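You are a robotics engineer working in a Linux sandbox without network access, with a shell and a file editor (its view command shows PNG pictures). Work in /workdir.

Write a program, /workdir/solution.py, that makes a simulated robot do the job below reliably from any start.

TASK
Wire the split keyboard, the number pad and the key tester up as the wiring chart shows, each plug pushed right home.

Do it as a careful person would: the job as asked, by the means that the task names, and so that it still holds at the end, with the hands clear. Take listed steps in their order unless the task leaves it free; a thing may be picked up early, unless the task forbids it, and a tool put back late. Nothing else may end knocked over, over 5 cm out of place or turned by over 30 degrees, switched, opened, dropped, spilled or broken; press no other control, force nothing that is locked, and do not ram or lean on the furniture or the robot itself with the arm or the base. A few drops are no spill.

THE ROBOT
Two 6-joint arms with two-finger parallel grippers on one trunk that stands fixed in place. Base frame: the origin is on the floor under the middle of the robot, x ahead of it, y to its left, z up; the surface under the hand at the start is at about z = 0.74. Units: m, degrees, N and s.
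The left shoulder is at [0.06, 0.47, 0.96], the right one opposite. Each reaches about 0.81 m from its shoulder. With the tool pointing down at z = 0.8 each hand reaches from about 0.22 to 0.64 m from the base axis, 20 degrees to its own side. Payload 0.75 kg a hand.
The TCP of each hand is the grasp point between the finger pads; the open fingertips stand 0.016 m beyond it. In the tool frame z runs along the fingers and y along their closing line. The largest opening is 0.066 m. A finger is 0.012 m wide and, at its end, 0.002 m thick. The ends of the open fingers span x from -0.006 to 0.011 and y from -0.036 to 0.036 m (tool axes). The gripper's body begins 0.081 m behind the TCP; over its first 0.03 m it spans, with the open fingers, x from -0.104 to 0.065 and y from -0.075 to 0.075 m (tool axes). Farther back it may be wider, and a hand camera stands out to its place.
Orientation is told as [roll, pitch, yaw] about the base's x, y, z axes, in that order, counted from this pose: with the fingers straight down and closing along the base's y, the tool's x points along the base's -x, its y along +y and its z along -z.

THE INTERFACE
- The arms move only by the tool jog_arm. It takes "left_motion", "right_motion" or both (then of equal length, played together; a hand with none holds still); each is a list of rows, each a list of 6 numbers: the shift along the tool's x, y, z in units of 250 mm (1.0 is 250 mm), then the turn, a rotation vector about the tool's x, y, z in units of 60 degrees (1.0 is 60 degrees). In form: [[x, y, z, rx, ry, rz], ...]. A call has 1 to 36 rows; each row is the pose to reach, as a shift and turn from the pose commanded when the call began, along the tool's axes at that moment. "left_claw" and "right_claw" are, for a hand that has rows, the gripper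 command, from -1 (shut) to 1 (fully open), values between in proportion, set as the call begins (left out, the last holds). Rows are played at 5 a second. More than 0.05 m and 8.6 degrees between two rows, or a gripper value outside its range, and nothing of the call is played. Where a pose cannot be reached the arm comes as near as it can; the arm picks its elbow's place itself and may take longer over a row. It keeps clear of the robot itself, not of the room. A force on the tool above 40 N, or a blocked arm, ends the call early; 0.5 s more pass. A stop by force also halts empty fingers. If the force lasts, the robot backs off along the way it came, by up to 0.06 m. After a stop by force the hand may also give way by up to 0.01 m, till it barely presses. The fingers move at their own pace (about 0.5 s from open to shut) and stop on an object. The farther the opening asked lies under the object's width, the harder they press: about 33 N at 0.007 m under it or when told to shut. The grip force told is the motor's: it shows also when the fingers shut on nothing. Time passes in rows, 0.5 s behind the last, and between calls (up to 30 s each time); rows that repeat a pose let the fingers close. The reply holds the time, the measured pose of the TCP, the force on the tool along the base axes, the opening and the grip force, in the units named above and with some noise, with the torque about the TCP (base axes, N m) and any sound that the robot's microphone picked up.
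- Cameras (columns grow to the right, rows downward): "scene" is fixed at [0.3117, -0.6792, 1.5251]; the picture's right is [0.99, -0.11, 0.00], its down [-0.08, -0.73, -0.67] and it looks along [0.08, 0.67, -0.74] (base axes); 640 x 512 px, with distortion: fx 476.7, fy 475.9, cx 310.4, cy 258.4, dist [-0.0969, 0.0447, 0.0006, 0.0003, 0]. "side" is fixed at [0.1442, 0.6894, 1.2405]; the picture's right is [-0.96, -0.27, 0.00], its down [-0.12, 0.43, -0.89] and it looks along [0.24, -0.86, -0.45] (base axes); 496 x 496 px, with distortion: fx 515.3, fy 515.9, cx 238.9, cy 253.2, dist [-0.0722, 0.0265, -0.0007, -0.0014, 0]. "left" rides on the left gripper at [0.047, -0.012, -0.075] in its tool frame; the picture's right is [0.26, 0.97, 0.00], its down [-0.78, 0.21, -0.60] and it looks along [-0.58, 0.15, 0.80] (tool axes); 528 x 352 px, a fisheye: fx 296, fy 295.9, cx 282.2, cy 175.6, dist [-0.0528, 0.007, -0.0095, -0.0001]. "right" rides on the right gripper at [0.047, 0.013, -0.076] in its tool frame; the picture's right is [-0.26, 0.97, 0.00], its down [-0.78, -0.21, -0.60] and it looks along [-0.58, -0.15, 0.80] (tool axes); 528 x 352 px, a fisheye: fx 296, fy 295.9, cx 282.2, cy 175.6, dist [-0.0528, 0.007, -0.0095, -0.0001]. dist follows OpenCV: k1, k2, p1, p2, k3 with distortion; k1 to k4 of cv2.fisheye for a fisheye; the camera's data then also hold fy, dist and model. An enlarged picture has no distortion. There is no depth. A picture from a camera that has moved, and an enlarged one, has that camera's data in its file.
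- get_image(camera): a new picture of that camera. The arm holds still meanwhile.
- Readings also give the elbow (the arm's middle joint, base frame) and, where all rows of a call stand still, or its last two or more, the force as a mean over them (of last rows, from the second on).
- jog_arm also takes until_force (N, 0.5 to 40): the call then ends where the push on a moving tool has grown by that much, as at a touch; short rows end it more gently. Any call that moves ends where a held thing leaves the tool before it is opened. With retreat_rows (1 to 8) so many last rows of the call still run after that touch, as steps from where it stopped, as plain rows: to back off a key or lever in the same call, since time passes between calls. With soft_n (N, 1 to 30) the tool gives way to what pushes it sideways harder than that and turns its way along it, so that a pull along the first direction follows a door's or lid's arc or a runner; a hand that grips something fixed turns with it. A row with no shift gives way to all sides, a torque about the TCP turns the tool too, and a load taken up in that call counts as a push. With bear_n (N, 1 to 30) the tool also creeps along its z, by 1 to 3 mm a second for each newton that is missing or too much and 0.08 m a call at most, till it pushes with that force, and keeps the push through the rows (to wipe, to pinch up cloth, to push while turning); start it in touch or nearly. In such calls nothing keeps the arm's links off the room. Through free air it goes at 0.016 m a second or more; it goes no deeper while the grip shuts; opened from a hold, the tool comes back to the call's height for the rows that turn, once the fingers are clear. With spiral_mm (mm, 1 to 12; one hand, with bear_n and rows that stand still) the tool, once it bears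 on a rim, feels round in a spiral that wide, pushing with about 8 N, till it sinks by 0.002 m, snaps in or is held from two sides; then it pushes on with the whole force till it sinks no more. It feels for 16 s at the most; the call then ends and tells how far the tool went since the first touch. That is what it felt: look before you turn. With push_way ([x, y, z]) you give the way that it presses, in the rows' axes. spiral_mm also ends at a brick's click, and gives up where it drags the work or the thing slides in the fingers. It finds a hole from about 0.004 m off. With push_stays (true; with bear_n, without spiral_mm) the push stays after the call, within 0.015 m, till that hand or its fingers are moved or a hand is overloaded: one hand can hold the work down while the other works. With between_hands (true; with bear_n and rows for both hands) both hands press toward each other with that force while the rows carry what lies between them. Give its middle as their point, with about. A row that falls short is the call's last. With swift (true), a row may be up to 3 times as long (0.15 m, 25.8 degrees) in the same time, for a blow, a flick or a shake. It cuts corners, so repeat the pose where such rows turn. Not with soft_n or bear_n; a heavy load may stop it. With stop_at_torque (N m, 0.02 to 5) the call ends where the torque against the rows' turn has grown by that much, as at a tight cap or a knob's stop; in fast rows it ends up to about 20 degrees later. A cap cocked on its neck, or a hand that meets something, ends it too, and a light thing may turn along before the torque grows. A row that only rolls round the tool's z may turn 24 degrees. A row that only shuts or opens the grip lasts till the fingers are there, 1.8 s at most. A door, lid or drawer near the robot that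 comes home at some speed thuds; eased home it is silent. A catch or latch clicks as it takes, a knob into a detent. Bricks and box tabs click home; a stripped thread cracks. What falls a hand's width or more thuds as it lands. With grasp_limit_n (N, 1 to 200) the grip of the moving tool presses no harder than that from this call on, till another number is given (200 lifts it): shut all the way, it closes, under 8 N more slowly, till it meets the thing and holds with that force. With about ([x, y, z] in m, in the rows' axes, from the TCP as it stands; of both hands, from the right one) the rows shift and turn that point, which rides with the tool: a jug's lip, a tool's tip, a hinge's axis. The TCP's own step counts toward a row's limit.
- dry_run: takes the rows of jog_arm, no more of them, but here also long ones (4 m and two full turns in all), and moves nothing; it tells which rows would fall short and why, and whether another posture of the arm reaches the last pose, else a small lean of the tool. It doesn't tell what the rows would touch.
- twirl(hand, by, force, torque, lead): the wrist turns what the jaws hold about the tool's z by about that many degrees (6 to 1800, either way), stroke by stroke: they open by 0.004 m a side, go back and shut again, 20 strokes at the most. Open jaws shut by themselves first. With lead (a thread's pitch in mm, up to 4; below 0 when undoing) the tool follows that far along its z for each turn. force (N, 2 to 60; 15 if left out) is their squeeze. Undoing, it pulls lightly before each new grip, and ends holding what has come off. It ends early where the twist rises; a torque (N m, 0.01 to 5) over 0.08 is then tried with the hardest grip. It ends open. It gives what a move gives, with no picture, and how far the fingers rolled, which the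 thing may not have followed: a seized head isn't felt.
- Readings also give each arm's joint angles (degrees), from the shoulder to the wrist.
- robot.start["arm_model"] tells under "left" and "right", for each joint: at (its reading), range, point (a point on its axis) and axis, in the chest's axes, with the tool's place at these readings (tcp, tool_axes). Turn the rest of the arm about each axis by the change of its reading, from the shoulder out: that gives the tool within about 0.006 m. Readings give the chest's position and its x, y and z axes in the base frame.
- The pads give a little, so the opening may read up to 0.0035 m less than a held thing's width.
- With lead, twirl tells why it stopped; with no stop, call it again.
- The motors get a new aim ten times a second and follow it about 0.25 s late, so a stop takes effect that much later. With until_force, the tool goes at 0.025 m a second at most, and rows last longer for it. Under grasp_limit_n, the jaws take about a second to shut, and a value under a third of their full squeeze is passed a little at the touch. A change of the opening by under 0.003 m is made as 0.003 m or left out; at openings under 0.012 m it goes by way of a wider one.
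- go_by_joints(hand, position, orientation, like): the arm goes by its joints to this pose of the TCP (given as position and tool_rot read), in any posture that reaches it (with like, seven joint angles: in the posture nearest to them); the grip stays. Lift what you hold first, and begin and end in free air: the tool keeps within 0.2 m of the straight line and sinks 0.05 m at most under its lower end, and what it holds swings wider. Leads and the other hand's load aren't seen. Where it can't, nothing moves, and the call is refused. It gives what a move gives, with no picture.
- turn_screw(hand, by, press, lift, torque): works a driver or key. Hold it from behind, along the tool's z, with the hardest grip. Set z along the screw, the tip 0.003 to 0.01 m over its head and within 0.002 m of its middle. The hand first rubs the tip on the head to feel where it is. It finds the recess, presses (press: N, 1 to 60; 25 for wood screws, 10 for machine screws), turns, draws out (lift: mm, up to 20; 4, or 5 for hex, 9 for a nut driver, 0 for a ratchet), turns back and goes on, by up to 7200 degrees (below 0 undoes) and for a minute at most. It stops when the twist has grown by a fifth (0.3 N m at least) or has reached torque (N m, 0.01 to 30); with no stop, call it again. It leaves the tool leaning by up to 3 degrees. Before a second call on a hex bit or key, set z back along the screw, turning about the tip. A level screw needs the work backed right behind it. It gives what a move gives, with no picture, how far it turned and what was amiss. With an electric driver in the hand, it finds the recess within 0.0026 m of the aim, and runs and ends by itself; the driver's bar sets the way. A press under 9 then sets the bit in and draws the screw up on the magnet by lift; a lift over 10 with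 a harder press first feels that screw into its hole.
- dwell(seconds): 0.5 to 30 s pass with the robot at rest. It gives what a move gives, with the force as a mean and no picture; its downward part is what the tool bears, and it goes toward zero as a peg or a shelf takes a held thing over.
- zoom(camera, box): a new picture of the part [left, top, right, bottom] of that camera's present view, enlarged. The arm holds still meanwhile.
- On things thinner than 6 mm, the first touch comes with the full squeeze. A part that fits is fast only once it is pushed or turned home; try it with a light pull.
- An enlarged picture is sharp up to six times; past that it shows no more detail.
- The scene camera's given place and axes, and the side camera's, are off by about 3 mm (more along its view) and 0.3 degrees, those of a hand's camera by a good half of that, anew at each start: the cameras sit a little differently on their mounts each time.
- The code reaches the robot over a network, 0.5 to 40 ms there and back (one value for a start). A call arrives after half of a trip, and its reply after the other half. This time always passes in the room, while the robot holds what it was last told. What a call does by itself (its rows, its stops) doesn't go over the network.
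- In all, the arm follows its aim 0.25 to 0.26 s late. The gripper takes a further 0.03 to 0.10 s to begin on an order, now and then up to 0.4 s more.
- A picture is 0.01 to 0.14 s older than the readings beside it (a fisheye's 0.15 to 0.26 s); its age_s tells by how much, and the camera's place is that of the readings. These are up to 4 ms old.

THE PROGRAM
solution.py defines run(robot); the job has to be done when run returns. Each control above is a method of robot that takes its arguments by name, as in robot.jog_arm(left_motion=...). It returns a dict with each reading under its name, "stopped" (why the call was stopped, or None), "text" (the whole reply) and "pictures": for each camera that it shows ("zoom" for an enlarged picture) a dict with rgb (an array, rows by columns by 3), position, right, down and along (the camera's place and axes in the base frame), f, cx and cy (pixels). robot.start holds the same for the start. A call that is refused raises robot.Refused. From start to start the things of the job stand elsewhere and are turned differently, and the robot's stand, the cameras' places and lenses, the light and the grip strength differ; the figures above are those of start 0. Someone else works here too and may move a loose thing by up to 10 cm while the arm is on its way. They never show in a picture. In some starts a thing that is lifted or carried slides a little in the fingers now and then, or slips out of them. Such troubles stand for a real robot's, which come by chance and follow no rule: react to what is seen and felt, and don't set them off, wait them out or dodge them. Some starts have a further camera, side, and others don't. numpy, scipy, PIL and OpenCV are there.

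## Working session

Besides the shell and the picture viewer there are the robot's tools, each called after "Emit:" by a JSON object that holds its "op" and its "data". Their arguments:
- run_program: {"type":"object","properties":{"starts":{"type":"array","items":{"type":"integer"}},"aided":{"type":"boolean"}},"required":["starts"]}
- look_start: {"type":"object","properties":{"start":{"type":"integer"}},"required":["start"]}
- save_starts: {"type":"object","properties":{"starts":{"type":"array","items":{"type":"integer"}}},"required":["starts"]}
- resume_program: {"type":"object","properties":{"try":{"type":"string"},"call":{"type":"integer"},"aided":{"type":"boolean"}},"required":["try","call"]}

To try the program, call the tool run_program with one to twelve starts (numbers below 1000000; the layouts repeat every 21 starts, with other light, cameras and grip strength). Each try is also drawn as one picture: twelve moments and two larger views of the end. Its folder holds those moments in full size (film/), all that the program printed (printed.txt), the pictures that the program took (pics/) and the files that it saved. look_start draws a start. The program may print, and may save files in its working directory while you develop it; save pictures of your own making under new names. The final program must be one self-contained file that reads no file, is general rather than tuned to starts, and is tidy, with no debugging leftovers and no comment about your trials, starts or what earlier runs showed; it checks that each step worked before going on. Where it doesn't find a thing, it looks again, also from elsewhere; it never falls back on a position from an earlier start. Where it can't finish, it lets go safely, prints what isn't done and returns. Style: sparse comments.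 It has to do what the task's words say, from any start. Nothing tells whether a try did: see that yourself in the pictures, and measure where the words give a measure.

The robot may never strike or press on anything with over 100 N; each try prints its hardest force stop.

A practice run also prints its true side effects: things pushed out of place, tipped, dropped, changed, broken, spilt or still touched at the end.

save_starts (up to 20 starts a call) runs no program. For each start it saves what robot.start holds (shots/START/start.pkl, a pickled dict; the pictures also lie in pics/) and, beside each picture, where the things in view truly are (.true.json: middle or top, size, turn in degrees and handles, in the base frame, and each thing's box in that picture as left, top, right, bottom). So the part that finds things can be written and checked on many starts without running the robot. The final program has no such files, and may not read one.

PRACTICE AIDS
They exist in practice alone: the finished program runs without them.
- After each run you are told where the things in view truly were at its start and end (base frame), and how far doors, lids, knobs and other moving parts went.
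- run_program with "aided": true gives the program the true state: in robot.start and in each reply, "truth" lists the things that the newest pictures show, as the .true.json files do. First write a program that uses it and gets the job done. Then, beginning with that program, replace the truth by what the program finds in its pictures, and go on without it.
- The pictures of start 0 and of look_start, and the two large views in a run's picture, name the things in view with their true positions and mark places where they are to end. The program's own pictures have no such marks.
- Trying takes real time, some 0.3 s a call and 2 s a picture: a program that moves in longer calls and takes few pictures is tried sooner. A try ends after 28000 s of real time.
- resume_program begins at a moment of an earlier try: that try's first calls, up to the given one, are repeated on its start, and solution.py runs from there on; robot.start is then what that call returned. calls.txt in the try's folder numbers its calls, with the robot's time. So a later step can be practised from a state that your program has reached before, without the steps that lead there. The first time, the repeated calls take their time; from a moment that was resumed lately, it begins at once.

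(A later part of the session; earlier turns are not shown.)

View /workdir/runs/030_start205/film.png

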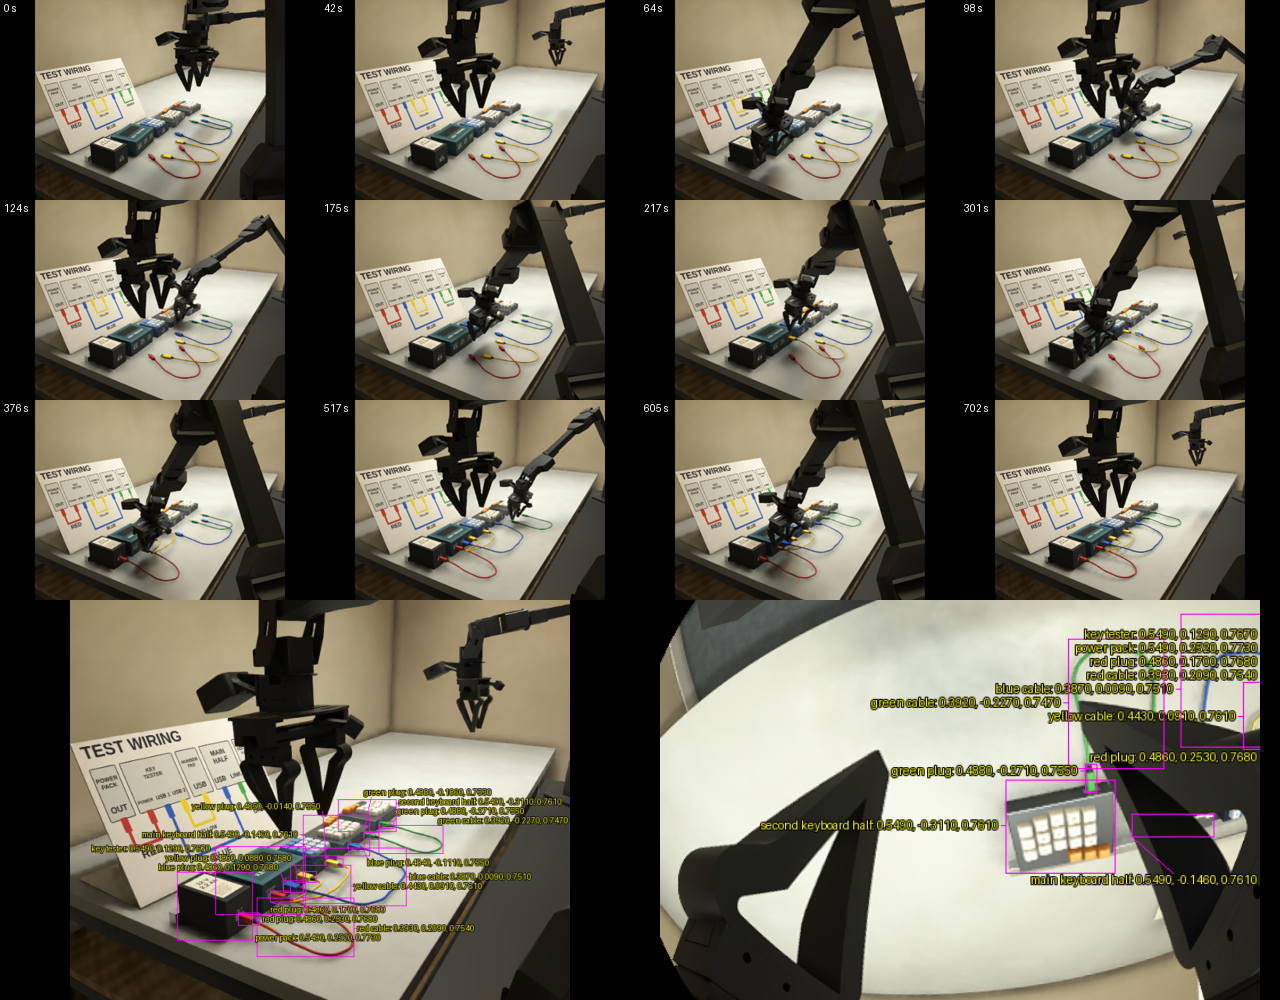

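```bash
cd /workdir && wc -l solution.py && cmp solution.py work/solution_030.py && echo same && ls runs | tail -15 && ls runs/030_start205 && ls runs/030_start205/pics | tail -30 && ls runs/030_start205/film
```

```text
1723 solution.py
same
029_start131
029_start132
029_start137
030_start200
030_start201
030_start202
030_start203
030_start204
030_start205
030_start206
030_start207
030_start208
030_start209
030_start210
030_start211
calls.txt
film
film.png
pics
printed.txt
solution.py
569_zoom.json
569_zoom.png
572_zoom.json
572_zoom.png
577_zoom.json
577_zoom.png
579_zoom.json
579_zoom.png
585_zoom.json
585_zoom.png
595_zoom.json
595_zoom.png
600_zoom.json
600_zoom.png
603_zoom.json
603_zoom.png
607_zoom.json
607_zoom.png
610_zoom.json
610_zoom.png
613_zoom.json
613_zoom.png
617_zoom.json
617_zoom.png
620_zoom.json
620_zoom.png
623_zoom.json
623_zoom.png
626_zoom.json
626_zoom.png
00_0s.png
01_42s.png
02_64s.png
03_98s.png
04_124s.png
05_175s.png
06_217s.png
07_301s.png
08_376s.png
09_517s.png
10_605s.png
11_702s.png
```

```bash
cd /workdir && cat solution.py | sed -n 1,620p
```

```text
"""Wires up the split keyboard, the number pad and the key tester as the chart behind them shows.

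The devices are slid back against their rail, which holds them. Each plug is then measured with a hand camera, picked up,
steered into its socket by looking past it between the fingers, pushed till it snaps and looked at once more.
"""
import re
from collections import Counter
from functools import cached_property, lru_cache
from itertools import groupby, permutations, product

import cv2
import numpy as np
from scipy.ndimage import gaussian_filter1d
from scipy.spatial.transform import Rotation

MM = 1e-3
TABLE = 0.74
EYE = np.eye(3)
UP = EYE[2]
FINGERS_DOWN = np.diag([-1.0, 1.0, -1.0])
inv = np.linalg.inv
norm = np.linalg.norm


def frame(R=EYE, p=(0, 0, 0)):
    T = np.eye(4)
    T[:3, :3], T[:3, 3] = R, p
    return T


def shift(x=0.0, y=0.0, z=0.0):
    return frame(p=(x, y, z))


def turned(vector):
    return cv2.Rodrigues(np.array(vector, float))[0]


def turn_of(R):
    return Rotation.from_matrix(R).as_rotvec()


def euler(roll=0.0, pitch=0.0, yaw=0.0):
    return Rotation.from_euler('xyz', [roll, pitch, yaw], degrees=True).as_matrix()


def angles(T):
    return Rotation.from_matrix(T[:3, :3]).as_euler('xyz', degrees=True)


def heading(T):
    return float(np.degrees(np.arctan2(T[1, 0], T[0, 0])))


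def level(T):
    return frame(euler(yaw=heading(T)), T[:3, 3])


def carry(T, points):
    return np.asarray(points, float) @ T[:3, :3].T + T[:3, 3]


def gap(A, B):
    """Shift and turn from A to B, in A's axes."""
    D = inv(A) @ B
    return np.r_[D[:3, 3], turn_of(D[:3, :3])]


def stepped(T, step):
    return T @ frame(turned(step[3:]), step[:3])


def spread(mm, degrees):
    return np.r_[np.ones(3) * mm * MM, np.ones(3) * np.radians(degrees)]


def unit(v):
    return v / (norm(v, axis=-1, keepdims=True) + 1e-12)


def sample(image, uv, outside=0.0):
    uv = uv.astype(np.float32)
    return cv2.remap(image, uv[..., 0], uv[..., 1], cv2.INTER_LINEAR, borderValue=(outside,) * 3)


class View:
    """A picture with its camera. pose is the camera's frame: x right, y down, z along."""

    def __init__(self, picture, balance=(1, 1, 1)):
        self.rgb = np.asarray(picture['rgb'], np.float32)
        self.size = np.array(self.rgb.shape[1::-1])
        axes = np.array([picture['right'], picture['down'], picture['along']], float).T
        self.pose = frame(Rotation.from_matrix(axes).as_matrix(), picture['position'])
        self.f = np.array([picture['f'], picture.get('fy', picture['f'])], float)
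        self.centre = np.array([picture['cx'], picture['cy']], float)
        self.model, self.dist = picture.get('model'), picture.get('dist')
        self.hidden = np.zeros(self.rgb.shape[:2], np.uint8)
        self.balance, self.tints, self.tool = np.float32(balance), {}, None

    @cached_property
    def grey(self):
        return self.rgb @ np.float32([0.5, 0.4, 0.1])

    @cached_property
    def shade(self):
        return np.log(cv2.GaussianBlur(self.grey, (0, 0), 0.6) + 12)

    @cached_property
    def light(self):
        return self.rgb.max(2)

    def lens(self, points):
        x, y, z = np.moveaxis(np.asarray(points, float), -1, 0)
        k = self.dist
        if self.model == 'fisheye':
            r = np.hypot(x, y) + 1e-12
            a = np.minimum(np.arctan2(r, z), 1.15)
            gain = a * (1 + k[0] * a**2 + k[1] * a**4 + k[2] * a**6 + k[3] * a**8) / r
            x, y = x * gain, y * gain
        else:
            z = np.maximum(z, MM)
            x, y = x / z, y / z
            if self.model and k is not None:
                r = np.minimum(x * x + y * y, 1.0)
                gain = 1 + k[0] * r + k[1] * r**2 + k[4] * r**3
                x, y = (x * gain + 2 * k[2] * x * y + k[3] * (r + 2 * x * x),
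                        y * gain + 2 * k[3] * x * y + k[2] * (r + 2 * y * y))
        return np.stack([x, y], -1) * self.f + self.centre

    def pixels(self, points, T=np.eye(4)):
        return self.lens(carry(inv(self.pose) @ T, points))

    def scale(self, T):
        """Pixels a millimetre at T."""
        return self.f[0] * MM / max(carry(inv(self.pose), T[:3, 3])[2], 0.02)

    def hide(self, outline, margin=0, mask=None):
        mask = self.hidden if mask is None else mask
        hull = cv2.convexHull(np.clip(outline, -5000, 5000).round().astype(np.int32))
        cv2.fillConvexPoly(mask, hull, 1)
        if margin >= 1:
            cv2.polylines(mask, [hull], True, 1, int(2 * margin))

    def shows(self, uv, mask=None):
        mask = self.hidden if mask is None else mask
        inside = ((uv >= 3) & (uv <= self.size - 4)).all(-1)
        ij = np.clip(uv.round(), 0, self.size - 1).astype(int)
        return inside & (mask[ij[..., 1], ij[..., 0]] == 0)


def find_edges(image, uv, normals, reach):
    """Where the image falls most steeply along each normal: offset (px) and height of the fall."""
    step = 0.5
    offsets = np.arange(-reach - 4, reach + 4.01, step)
    profile = sample(image, uv[:, None] + normals[:, None] * offsets[:, None], np.nan)
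    slope = -np.nan_to_num(gaussian_filter1d(profile, 1.1 / step, axis=1, order=1, truncate=3)) / step
    favour = np.where(np.abs(offsets) <= reach, 1 - 0.4 * (offsets / reach)**2, 0)
    k = np.clip((slope * favour).argmax(1), 1, len(offsets) - 2)
    rows = np.arange(len(k))
    for _ in range(2):
        k = np.clip(k + np.stack([slope[rows, k + d] for d in (-1, 0, 1)]).argmax(0) - 1, 1, len(offsets) - 2)
    a, b, c = (slope[rows, k + d] for d in (-1, 0, 1))
    peak = (b >= a) & (b >= c) & (b > 0)
    return offsets[k] + step * np.clip(0.5 * (a - c) / (a - 2 * b + c - 1e-9), -1, 1), 3.5 * b * peak


def fit_pose(view, T, match, reaches, prior, leeway):
    """Moves T till its outline lies on the edges that match(T, reach) finds; gives T and the share that fits."""
    share = 0.0
    for reach in reaches:
        points, found, normals, good = match(T, reach)
        if good.sum() < 10:
            return T, 0.0
        points, found, normals = points[good], found[good], normals[good]
        tolerance = max(0.6, reach / 4)
        for k in range(5):
            here = view.pixels(points, T)
            miss = ((found - here) * normals).sum(1)
            J = np.stack([((view.pixels(points, stepped(T, 1e-6 * e)) - here) * normals).sum(1) / 1e-6
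                          for e in np.eye(6)], 1)
            width = tolerance * (3, 2, 1, 1, 1)[k]
            weight = 1 / (1 + (miss / width)**2)**2 / (1.5 * tolerance)**2
            H = J.T @ (J * weight[:, None]) + np.diag(leeway**-2.0)
            T = stepped(T, np.linalg.solve(H, J.T @ (weight * miss) + gap(T, prior) / leeway**2))
        miss = ((found - view.pixels(points, T)) * normals).sum(1)
        share = (np.abs(miss) < max(1.0, 0.12 * view.scale(T))).sum() / len(good)
    return T, share


# Sockets. Frame: middle of the plate, x into the device, z up. Sizes in mm.
PLATE = (20.1, 10.85)
HOLES = {'barrel': (6.65, 6.65), 'usb_a': (13.25, 5.75), 'usb_c': (9.65, 3.7), 'jack': (4.65, 4.65)}
SOCKET_HEIGHTS = {'barrel': 28.5 * MM, 'usb_a': 28.5 * MM, 'usb_c': 14 * MM, 'jack': 14 * MM}
ROUND = ('barrel', 'jack')
HOLE_RISE = 0.3


def on_face(yz, rise=0.0):
    return np.concatenate([np.full(yz.shape[:-1] + (1,), -rise), yz], -1) * MM


def rectangle(size, counts):
    points, normals = [], []
    for side in (-1, 1):
        for axis in (0, 1):
            p, n = np.zeros((2, counts[1 - axis], 2))
            p[:, 1 - axis] = np.linspace(-1, 1, len(p)) * (size[1 - axis] / 2 - min(1.2, size[1] / 8))
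            p[:, axis], n[:, axis] = side * size[axis] / 2, side
            points.append(p)
            normals.append(n)
    return np.vstack(points), np.vstack(normals)


def socket_outline(kind):
    """Outline points, and a step from each towards its darker side."""
    p, n = rectangle(PLATE, (30, 16))
    points, steps = [on_face(p)], [on_face(n)]
    if kind in ROUND:
        a = np.linspace(0, 2 * np.pi, 32, endpoint=False)
        n = np.c_[np.cos(a), np.sin(a)]
        p = n * HOLES[kind] / 2
    elif kind:
        p, n = rectangle(HOLES[kind], (14, 6))
    if kind:
        points.append(on_face(p, HOLE_RISE))
        steps.append(on_face(-n))
    return np.vstack(points), np.vstack(steps)


def socket_pattern(kind, yz):
    y, z = np.abs(yz[..., 0]), np.abs(yz[..., 1])
    w, h = HOLES[kind]
    hole = np.hypot(y, z) < w / 2 if kind in ROUND else (y < w / 2) & (z < h / 2)
    return ((y < PLATE[0] / 2) & (z < PLATE[1] / 2) & ~hole).astype(np.float32)


def face_grid(half_width, low, high, step):
    return np.stack(np.meshgrid(np.arange(-half_width, half_width + 1e-6, step),
                                np.arange(low, high + 1e-6, step)), -1)


def likeness(view, T, kind):
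    """Correlation of what shows at T with a socket of this kind, and the share of it that shows."""
    yz = face_grid(12, -7.4, 6.8, 0.3)
    uv = view.pixels(on_face(yz), T)
    seen = view.shows(uv)
    pattern = socket_pattern(kind, yz)[seen]
    if seen.mean() < 0.1 or pattern.std() < 0.1:
        return 0.0, 0.0
    return float(np.nan_to_num(np.corrcoef(sample(view.shade, uv)[seen], pattern)[0, 1])), float(seen.mean())


def fit_socket(view, T, kind, leeway, reach=0.8):
    points, steps = socket_outline(kind)
    along = np.cross(steps, EYE[0])

    def match(T, reach):
        uv = view.pixels(points, T)
        tangent = view.pixels(points + 0.01 * along, T) - uv
        normals = unit(tangent[:, ::-1] * [1, -1])
        normals *= np.sign(((view.pixels(points + 0.01 * steps, T) - uv) * normals).sum(1))[:, None]
        seen = view.shows(uv)
        if not seen.any():
            return points, uv, normals, seen
        uv, normals = uv[seen], normals[seen]
        offset, fall = find_edges(view.grey, uv, normals, reach)
        found = uv + normals * offset[:, None]
        return points[seen], found, normals, (fall > max(2.5, 0.3 * np.median(fall))) & view.shows(found)

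    reaches = np.maximum(np.array([1, 0.6, 0.3, 0.2]) * reach * view.scale(T), [3, 2.5, 2, 2])
    return fit_pose(view, T, match, reaches, T, leeway)


def search_face(view, T, kinds, half_width, half_height, slants, least):
    """Likely sockets in the plane of T, of which at least a given share shows: (correlation, frame), best first."""
    step = 0.5
    yz = face_grid(half_width + 14, -half_height - 9, half_height + 9, step)
    uv = view.pixels(on_face(yz), T)
    seen = view.shows(uv).astype(np.float32)
    image = sample(cv2.GaussianBlur(view.shade, (0, 0), max(0.5, 0.2 * view.scale(T))), uv)
    image = (image - np.median(image)) * seen
    local = face_grid(14, -9, 9, step)
    best = 0.0
    for slant in slants:
        warped = np.stack([local[..., 0], local[..., 1] - slant * local[..., 0]], -1)
        window = ((np.abs(warped[..., 0]) < 12) & (np.abs(warped[..., 1]) < 7.1)).astype(np.float32)
        count = cv2.matchTemplate(seen, window, cv2.TM_CCORR) + 1e-3
        mean = cv2.matchTemplate(image, window, cv2.TM_CCORR) / count
        variance = cv2.matchTemplate(image**2, window, cv2.TM_CCORR) / count - mean**2
        for kind in kinds:
            pattern = socket_pattern(kind, warped)
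            lit = cv2.matchTemplate(seen, pattern, cv2.TM_CCORR) / count
            both = cv2.matchTemplate(image, pattern, cv2.TM_CCORR) / count
            score = (both - mean * lit) / np.sqrt((np.abs(variance) + 0.002) * (np.abs(lit - lit**2) + 0.01))
            best = np.maximum(best, score * (count > least * window.sum()))
    peaks = np.argwhere((best > 0.45) & (best >= cv2.dilate(best, np.ones((9, 17), np.uint8))))
    middle = np.array(local.shape[:2]) // 2
    found = [(float(best[tuple(at)]), T @ shift(*on_face(yz[tuple(at + middle)]))) for at in peaks]
    return sorted(found, key=lambda item: -item[0])


def find_sockets(view, T, depth, half_width, half_height):
    """All sockets that show whole in a box about T (mm), as (kind, frame)."""
    found, tried, sockets = [], [], []
    for x in np.linspace(-depth, depth, 1 + 2 * int(np.ceil(depth / 14))):
        found += search_face(view, T @ shift(x * MM), ('barrel', 'usb_a', 'usb_c'), half_width, half_height,
                             (-0.2, -0.1, 0, 0.1, 0.2), 0.9)
    for _, S in sorted(found, key=lambda item: -item[0]):
        spot = view.pixels(S[:3, 3])
        if len(tried) >= 8 or any(norm(spot - other) < 4 * view.scale(S) for other in tried):
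            continue
        tried.append(spot)
        S, _ = fit_socket(view, S, None, spread(20, [4, 4, 15]), 1.6)
        kind = max(HOLES, key=lambda kind: likeness(view, S, kind)[0])
        S, share = fit_socket(view, S, kind, spread(20, 10), 0.6)
        score, seen = likeness(view, S, kind)
        upright = S[2, 2] > np.cos(np.radians(11)) and abs(S[2, 3] - TABLE - SOCKET_HEIGHTS[kind]) < 0.02
        if share > 0.75 and score > 0.8 and seen > 0.9 and upright:
            if all(norm(S[:3, 3] - other[:3, 3]) > 0.01 for _, other in sockets):
                sockets.append((kind, S))
    return sockets


# Plugs. Frame: middle of the body's front, x along the pin, z up. Sizes in mm.
BODIES = {'barrel': (26, 11, 11, 2.0), 'usb_a': (26, 16, 9, 1.5), 'usb_c': (26, 13, 8.3, 1.5), 'jack': (26, 10, 10, 2.0)}
PINS = {'barrel': (9, 5.5, 5.5), 'usb_a': (8, 12, 4.5), 'usb_c': (6, 8.4, 2.6), 'jack': (13, 3.5, 3.5)}
SLEEVE = (9.3, 7.2, 5.0)
CORD = 4.0
CABLES = {'red': ('barrel', 'barrel'), 'blue': ('usb_a', 'usb_c'),
          'yellow': ('usb_a', 'usb_c'), 'green': ('jack', 'jack')}
LENGTHS = {'red': 0.34, 'blue': 0.43, 'yellow': 0.34, 'green': 0.35}
TINTS = {'red': (1, -0.6, -0.4), 'yellow': (0.5, 0.5, -1), 'blue': (-0.4, -0.6, 1), 'green': (-0.5, 1, -0.5)}
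CORNERS = np.array([[x, y, z] for x in (-1, 1) for y in (-1, 1) for z in (-1, 1)], float)
BALL = unit(np.array([[x, y, z] for x in range(5) for y in range(5) for z in range(5) if x + y + z == 4], float))


def body_points(kind):
    length, width, height, radius = BODIES[kind]
    inner = np.array([length, width, height]) / 2 - radius
    return ((CORNERS[:, None] * (inner + radius * BALL)).reshape(-1, 3) - [length / 2, 0, 0]) * MM


def ring(x, diameter):
    a = np.linspace(0, 2 * np.pi, 24, endpoint=False)
    return np.c_[np.full(24, x), np.cos(a) * diameter / 2, np.sin(a) * diameter / 2] * MM


def pin_points(kind):
    if kind in ROUND:
        return np.vstack([ring(0, PINS[kind][1]), ring(PINS[kind][0], PINS[kind][1])])
    return (CORNERS + [1, 0, 0]) * PINS[kind] / 2 * MM


def sleeve_points(kind):
    back = -BODIES[kind][0]
    return np.vstack([ring(back, SLEEVE[1]), ring(back - SLEEVE[0], SLEEVE[2])])


def silhouette(view, T, cloud, spacing=0.7):
    """Evenly spaced points on the outline of a convex cloud, their pixels and outward normals."""
    uv = view.pixels(cloud, T)
    hull = cv2.convexHull(uv.astype(np.float32), returnPoints=False)[:, 0]
    hull = np.r_[hull, hull[0]]
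    sides = np.diff(uv[hull], axis=0)
    run = np.r_[0, np.cumsum(norm(sides, axis=1) + 1e-9)]
    at = np.arange(0, run[-1], max(1.0, spacing * view.scale(T)))
    k = np.searchsorted(run, at, 'right') - 1
    part = ((at - run[k]) / (run[k + 1] - run[k]))[:, None]
    points = cloud[hull[k]] * (1 - part) + cloud[hull[k + 1]] * part
    here = view.pixels(points, T)
    normals = unit(sides[k][:, ::-1] * [1, -1])
    normals *= np.sign(((here - here.mean(0)) * normals).sum(1))[:, None]
    return points, here, normals


def tint(view, colour):
    """How much of this colour each pixel has: the amount, and that as a share of its brightness."""
    if colour not in view.tints:
        rgb = view.rgb * view.balance
        r, g, b = np.moveaxis(cv2.GaussianBlur(rgb, (0, 0), 0.8), -1, 0)
        lead = {'red': r - np.maximum(1.25 * g - 0.25 * b, b), 'yellow': 1.1 * np.minimum(r, g) - 0.1 * np.maximum(r, g) - b,
                'blue': b - np.maximum(r, g), 'green': g - np.maximum(r, b)}[colour]
        view.tints[colour] = rgb @ np.float32(TINTS[colour]), lead / (np.maximum(np.maximum(r, g), b) + 10)
    return view.tints[colour]


def has_colour(view, colour, uv):
    """Which pixels have the colour itself, and not just its glow on something near."""
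    purity = tint(view, colour)[1]
    return sample(purity, uv) > max(0.2, 0.5 * np.percentile(purity[::2, ::2], 99.7))


def fit_plug(view, T, colour, kind, leeway, reach=2.0):
    """Fits the body's outline and the black sleeve's to the picture."""
    amount, purity = tint(view, colour)
    body, sleeve = body_points(kind), sleeve_points(kind)
    cord = np.vstack([ring(x, CORD) for x in -BODIES[kind][0] - SLEEVE[0] - np.array([0, 5])])

    def edges(T, cloud, image, sign, reach, covers, spacing=0.7):
        points, uv, normals = silhouette(view, T, cloud, spacing)
        mask = view.hidden.copy()
        for cover in covers:
            view.hide(view.pixels(cover, T), 0.4 * view.scale(T) + reach / 2, mask)
        seen = view.shows(uv, mask)
        points, uv, normals = points[seen], uv[seen], sign * normals[seen]
        if not seen.any():
            return points, uv, normals, seen[seen]
        offset, fall = find_edges(image, uv, normals, reach)
        return points, uv + normals * offset[:, None], normals, fall > 0.25 * np.percentile(fall, 70)

    def match(T, reach):
        scale = view.scale(T)
        outer = edges(T, body, amount if reach < max(3.1, 0.35 * scale) else purity, 1, reach, [sleeve])
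        if len(outer[0]):
            outer[3][:] &= sample(purity, (outer[1] - outer[2] * max(2, 0.7 * scale))[None])[0] > 0.1
        inner = edges(T, sleeve, view.light, -1, reach, [cord])
        return [np.concatenate(part) for part in zip(outer, inner)]

    reaches = np.maximum(np.array([reach, reach, reach / 2, 0.6, 0.3, 0.3]) * view.scale(T), [4, 4, 3.5, 3.2, 2.5, 2.5])
    return fit_pose(view, T, match, reaches, T, leeway)


def best_fit(view, starts, sort, leeway, reach):
    """The first good fit from these starts, else the best."""
    fits = []
    for T in starts:
        fits.append(fit_plug(view, T, *sort, leeway, reach))
        if fits[-1][1] > 0.72:
            break
    return max(fits, key=lambda fit: fit[1])


def patch(x0, x1, y0, y1, step=2.0):
    xs, ys = (np.linspace(a, b, max(1, int(round((b - a) / step)) + 1)) for a, b in ((x0, x1), (y0, y1)))
    return np.stack(np.meshgrid(xs, ys), -1).reshape(-1, 2)


def grown(mask, radius):
    return cv2.dilate(mask.astype(np.uint8), cv2.getStructuringElement(cv2.MORPH_ELLIPSE, (2 * radius + 1,) * 2)) > 0


class Floor:
    """The table from above, a pixel a millimetre, as one view shows it."""

    def __init__(self, view, low, high, height):
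        self.low, self.height = np.array(low, float), height
        x, y = np.meshgrid(np.arange(low[0], high[0], MM), np.arange(low[1], high[1], MM))
        uv = view.pixels(np.stack([x, y, np.full_like(x, height)], -1))
        self.seen = view.shows(uv)
        self.masks = {colour: has_colour(view, colour, uv) & self.seen for colour in CABLES}
        self.points = np.stack([x, y], -1)
        light = sample(view.light, uv)
        around = cv2.blur(cv2.dilate(light * self.seen, np.ones((21, 21), np.uint8)), (15, 15))
        self.coloured = np.any(list(self.masks.values()), 0)
        self.black = (light < 0.4 * around) & self.seen & ~self.coloured

    def at(self, image, point):
        return sample(image, (point[None, None, :2] - self.low) / MM)[0, 0]

    def candidates(self, colour):
        """Places that look like a plug's body with its sleeve and cable behind it."""
        mask = self.masks[colour]
        own = np.where(mask, 1, np.where(self.coloured | ~self.seen, 0.45, 0)).astype(np.float32)
        black = np.where(self.black, 1, np.where((self.coloured & ~mask) | ~self.seen, 0.4, 0)).astype(np.float32)
        core = cv2.erode(mask.astype(np.uint8), cv2.getStructuringElement(cv2.MORPH_ELLIPSE, (7, 7)))
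        spots = np.argwhere(cv2.dilate(core, np.ones((7, 7), np.uint8))[::2, ::2])[:, ::-1] * 2.0
        spots = spots[::1 + len(spots) // 1500]
        if not len(spots):
            return []
        flank = 11 if CABLES[colour][0] == 'usb_a' else 8.5
        parts = [(own, patch(-11, 11, -4, 4, 2.7), 1.0), (black, patch(-22, -16, -1, 1), 0.6),
                 (own, patch(-31, -26, 0, 0), 0.2), (own, patch(17.5, 20, -4, 4), -0.4),
                 (own, np.vstack([patch(-10, 10, y, y, 4) for y in (-flank, flank)]), -0.4)]
        yaws = np.arange(-180, 180, 6)
        scores = np.array([sum(weight * sample(image, spots[:, None] + local @ euler(yaw=yaw)[:2, :2].T).mean(1)
                               for image, local, weight in parts) for yaw in yaws])
        best, found = scores.max(0), []
        while best.max() > 0.85 and len(found) < 5:
            k = best.argmax()
            middle = frame(euler(yaw=yaws[scores[:, k].argmax()]), np.r_[self.low + spots[k] * MM, self.height])
            found.append((float(best[k]), middle @ shift(13 * MM)))
            best[norm(spots - spots[k], axis=1) < 14] = 0
        return found

    def crossings(self):
        """For each (upper, lower) pair of colours, how much of the upper shows in gaps of the lower."""
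        x, y = np.mgrid[-4:5, -4:5]
        rods = [np.uint8((np.abs(x * np.sin(a) - y * np.cos(a)) <= 0.5) & (np.hypot(x, y) < 4.2))
                for a in np.radians(range(0, 180, 10))]
        bridged = {colour: np.any([cv2.morphologyEx(np.uint8(mask), cv2.MORPH_CLOSE, rod) for rod in rods], 0) & ~mask
                   for colour, mask in self.masks.items()}
        return {(upper, lower): (self.masks[upper] & bridged[lower]).sum() for upper, lower in permutations(CABLES, 2)}

    def runs_from(self, colour, start):
        """How far each place lies from start along the cord of this colour, which may pass under others."""
        own = self.masks[colour]
        passable = grown(own, 7) | grown(own, 20) & (self.coloured | ~self.seen)
        reached = norm(self.points - start[:2], axis=-1) < 0.015
        runs = np.where(reached, 0, 1).astype(np.float32)
        for run in np.arange(0.02, 0.25, 0.005):
            reached = grown(reached, 5) & passable
            runs[reached & (runs > run)] = run
        return runs

    def pinches(self, colour, where):
        """Straight pieces of a cord in a region, as (how much else lies at the fingers' place, frame along the cord)."""
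        own, others = self.points[self.masks[colour]], self.points[self.coloured & ~self.masks[colour]]
        for point in self.points[self.masks[colour] & where][::14]:
            piece = own[norm(own - point, axis=1) < 0.009]
            variances, axes = np.linalg.eigh(np.cov(piece.T, bias=True))
            if variances[0] < 3.5e-6 and variances[1] > 16e-6:
                beside, mine = (np.abs((marks - piece.mean(0)) @ axes) for marks in (others, own))
                crowd = (beside < 0.016).all(1).sum() + ((mine < 0.015).all(1) & (mine[:, 0] > 0.005)).sum()
                yaw = np.degrees(np.arctan2(*axes[::-1, 1]))
                yield crowd, frame(euler(yaw=(yaw + 90) % 180 - 90), np.r_[piece.mean(0), self.height])


class Plug:
    def __init__(self, colour, kind, pose, quality, sharp=True):
        self.colour, self.kind, self.pose, self.quality, self.sharp = colour, kind, pose, quality, sharp
        self.sort, self.in_hand, self.finder = (colour, kind), None, None

    def middle(self):
        return carry(self.pose, [-13 * MM, 0, 0])


def fit_rolled(view, T, sort):
    """Fits a plug that its cable holds tilted or on edge."""
    period = 90 if sort[1] in ROUND else 180
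    fits = [fit_plug(view, T @ frame(euler(roll)), *sort, spread(6, [15, 8, 12]), 3)
            for roll in np.array([-0.25, 0.25, 0.5]) * period]
    P, share = max(fits, key=lambda fit: fit[1])
    return P @ frame(euler(-period * round(angles(P)[0] / period))), share


def fit_candidate(view, score, T, sort, leeway):
    """The plug of this sort at a place on the floor that has scored so; None where it does not fit."""
    nudges = [(0, 0), (-4, 0), (4, 0), (0, -9), (0, 9)][:5 if score > 1.3 else 1]
    starts = [T @ shift(-0.013) @ frame(euler(yaw=yaw), [x * MM, 0, 0]) @ shift(0.013) for x, yaw in nudges]
    P, share = best_fit(view, starts, sort, leeway, 3)
    if share < 0.8 and score > 1.1 and view.scale(T) > 2.5:
        rolled, better = fit_rolled(view, T, sort)
        if better > share + 0.1:
            P, share = rolled, better
    if share + score > 1.3 and share > 0.2 and norm(P[:2, 3] - T[:2, 3]) < 0.02:
        return Plug(*sort, P, share + score - 8 * abs(P[2, 3] - T[2, 3]), share > 0.35)
    return None


def find_strands(plug, sightings):
    """Points about a plug, in its level frame, where all of the (view, pose) sightings allow another cable."""
    grid = np.stack(np.meshgrid(np.arange(-66, 22, 1.5), np.arange(-15, 15.1, 1.5), np.arange(-3, 27, 1.5)), -1) * MM
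    grid = grid.reshape(len(grid), -1, 3)
    strands = np.zeros(grid.shape[:2], bool)
    for colour in CABLES:
        allowed, shown = True, False
        for view, P in sightings:
            own = view.hidden.copy()
            view.hide(view.pixels(body_points(plug.kind), P), 1.5 * view.scale(P), own)
            uv = view.pixels(grid, level(P))
            hit = has_colour(view, colour, uv)
            allowed &= hit | ~view.shows(uv)
            shown |= hit & view.shows(uv, own if colour == plug.colour else None)
        cord = (grid[..., 0] < -0.031) & (grid[..., 2] < 0.01) & (np.abs(grid[..., 1]) < -0.5 * grid[..., 0] - 0.012)
        strands |= allowed & shown & ~(cord & (colour == plug.colour))
    return grid[strands]


def snagged(view, P, kind):
    """Whether a cord hangs on the pin of a plug that stands just before its socket."""
    uv = view.pixels(np.insert(patch(0, PINS[kind][0], -7, 7, 0.5), 2, 3, 1)[None] * MM, P)
    return sum((has_colour(view, colour, uv) & view.shows(uv)).sum() for colour in CABLES) > 60


def read_chart(view, board, kinds):
    """The colours of the wires that end at the chart's row of sockets, from left to right; None where it is not clear."""
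    votes, colours = Counter(), list(CABLES)
    ends = sorted((colour, kind) for colour in CABLES for kind in CABLES[colour])
    for slant in range(-18, 19, 6):
        uv = view.pixels(on_face(face_grid(360, -120, 120, 2)[:, ::-1]), board @ frame(euler(slant)))
        purity = np.array([sample(tint(view, colour)[1], uv) for colour in colours])
        for line in np.where((purity.max(0) > 0.18) & view.shows(uv), purity.argmax(0), -1):
            runs = [(k, list(run)) for k, run in groupby(range(len(line)), line.__getitem__) if k >= 0]
            wires = [(colours[k], np.mean(run)) for k, run in runs if 2 <= len(run) <= 12]
            for first in range(len(wires) - len(kinds) + 1):
                row, places = zip(*wires[first:first + len(kinds)])
                if sorted(zip(row, kinds)) == ends and np.diff(places).max() < 2.5 * np.diff(places).min():
                    votes[row] += 1
    return next((row for row, count in votes.items() if count >= max(4, 0.8 * sum(votes.values()))), None)


JOINTS = [0, 1, 3, 4, 5, 6]
STIFFNESS = np.degrees([1.35, 5.0, 4.0, 1.15, 2.35, 1.0])  # N m a radian
PAD = np.array([2.5, 0, 11.0]) * MM
PAD_GIVE = 1.1 * MM
WIDE_OPEN = 0.066


def tool_axes(pitch=0.0, yaw=0.0):
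    return euler(0, pitch, yaw) @ FINGERS_DOWN


class Arm:
    """One arm. A joint lags its command by sag + or - friction; both are learnt from free moves and fed forward."""

    def __init__(self, rig, side):
        self.rig, self.side = rig, side
        self.sign = 1 if side == 'left' else -1
        model, chest = rig.reply['arm_model'][side], np.array(rig.reply['chest position'])
        self.q0 = np.radians(model['at'])[JOINTS]
        self.limits = np.radians(model['range'])[JOINTS]
        self.pivots = np.array(model['point'])[JOINTS] + chest
        self.axes = unit(np.array(model['axis'])[JOINTS])
        self.home = frame(Rotation.from_matrix(np.array(model['tool_axes']).T).as_matrix(), model['tcp'] + chest)
        self.command, self.aim, self.anchored = self.reading(), self.q0.copy(), False
        self.lag = np.radians([[0, 0.2], [-1.0, 0.7], [-0.6, 0.35], [0, 0.25], [0, 0.2], [0, 0.35]])
        self.doubt = np.array([np.diag(np.radians([0.6, 0.2])**2)] * 6)
        self.tilt, self.spin, self.high_error, self.finger_offset = EYE, EYE, np.zeros(3), 0.0
        self.wide = View(rig.reply['pictures'][side])
        self.camera = inv(self.reading()) @ self.wide.pose
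```

View /workdir/runs/030_start205/film/11_702s.png

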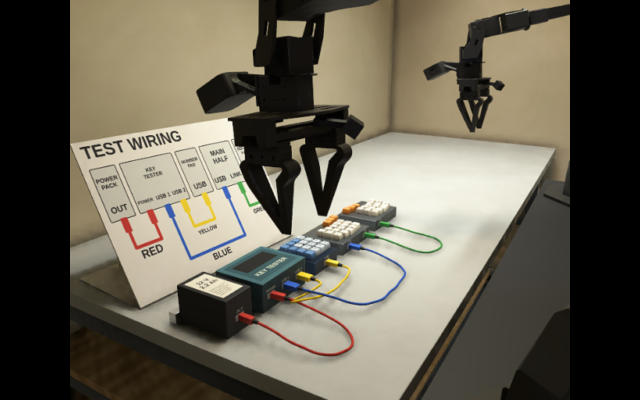

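```bash
cd /workdir && python3 -c "
from PIL import Image, ImageDraw
import glob
fs=sorted(glob.glob('runs/030_start205/pics/*_zoom.png'))[-12:]
W=440
im=Image.new('RGB',(4*W,3*W))
for i,f in enumerate(fs):
    a=Image.open(f).convert('RGB').resize((W,W))
    a=a.point(lambda v:int(255*(v/255)**0.7))
    ImageDraw.Draw(a).text((4,4),f.split('/')[-1],fill=(255,255,0))
    im.paste(a,((i%4)*W,(i//4)*W))
im.save('work/v.jpg',quality=88)
"; tail -5 runs/030_start205/calls.txt | cut -c1-200
```

```text
573 695.9 s jog_arm
574 697.8 s jog_arm
575 697.9 s zoom
576 699.2 s jog_arm
577 701.9 s jog_arm
```

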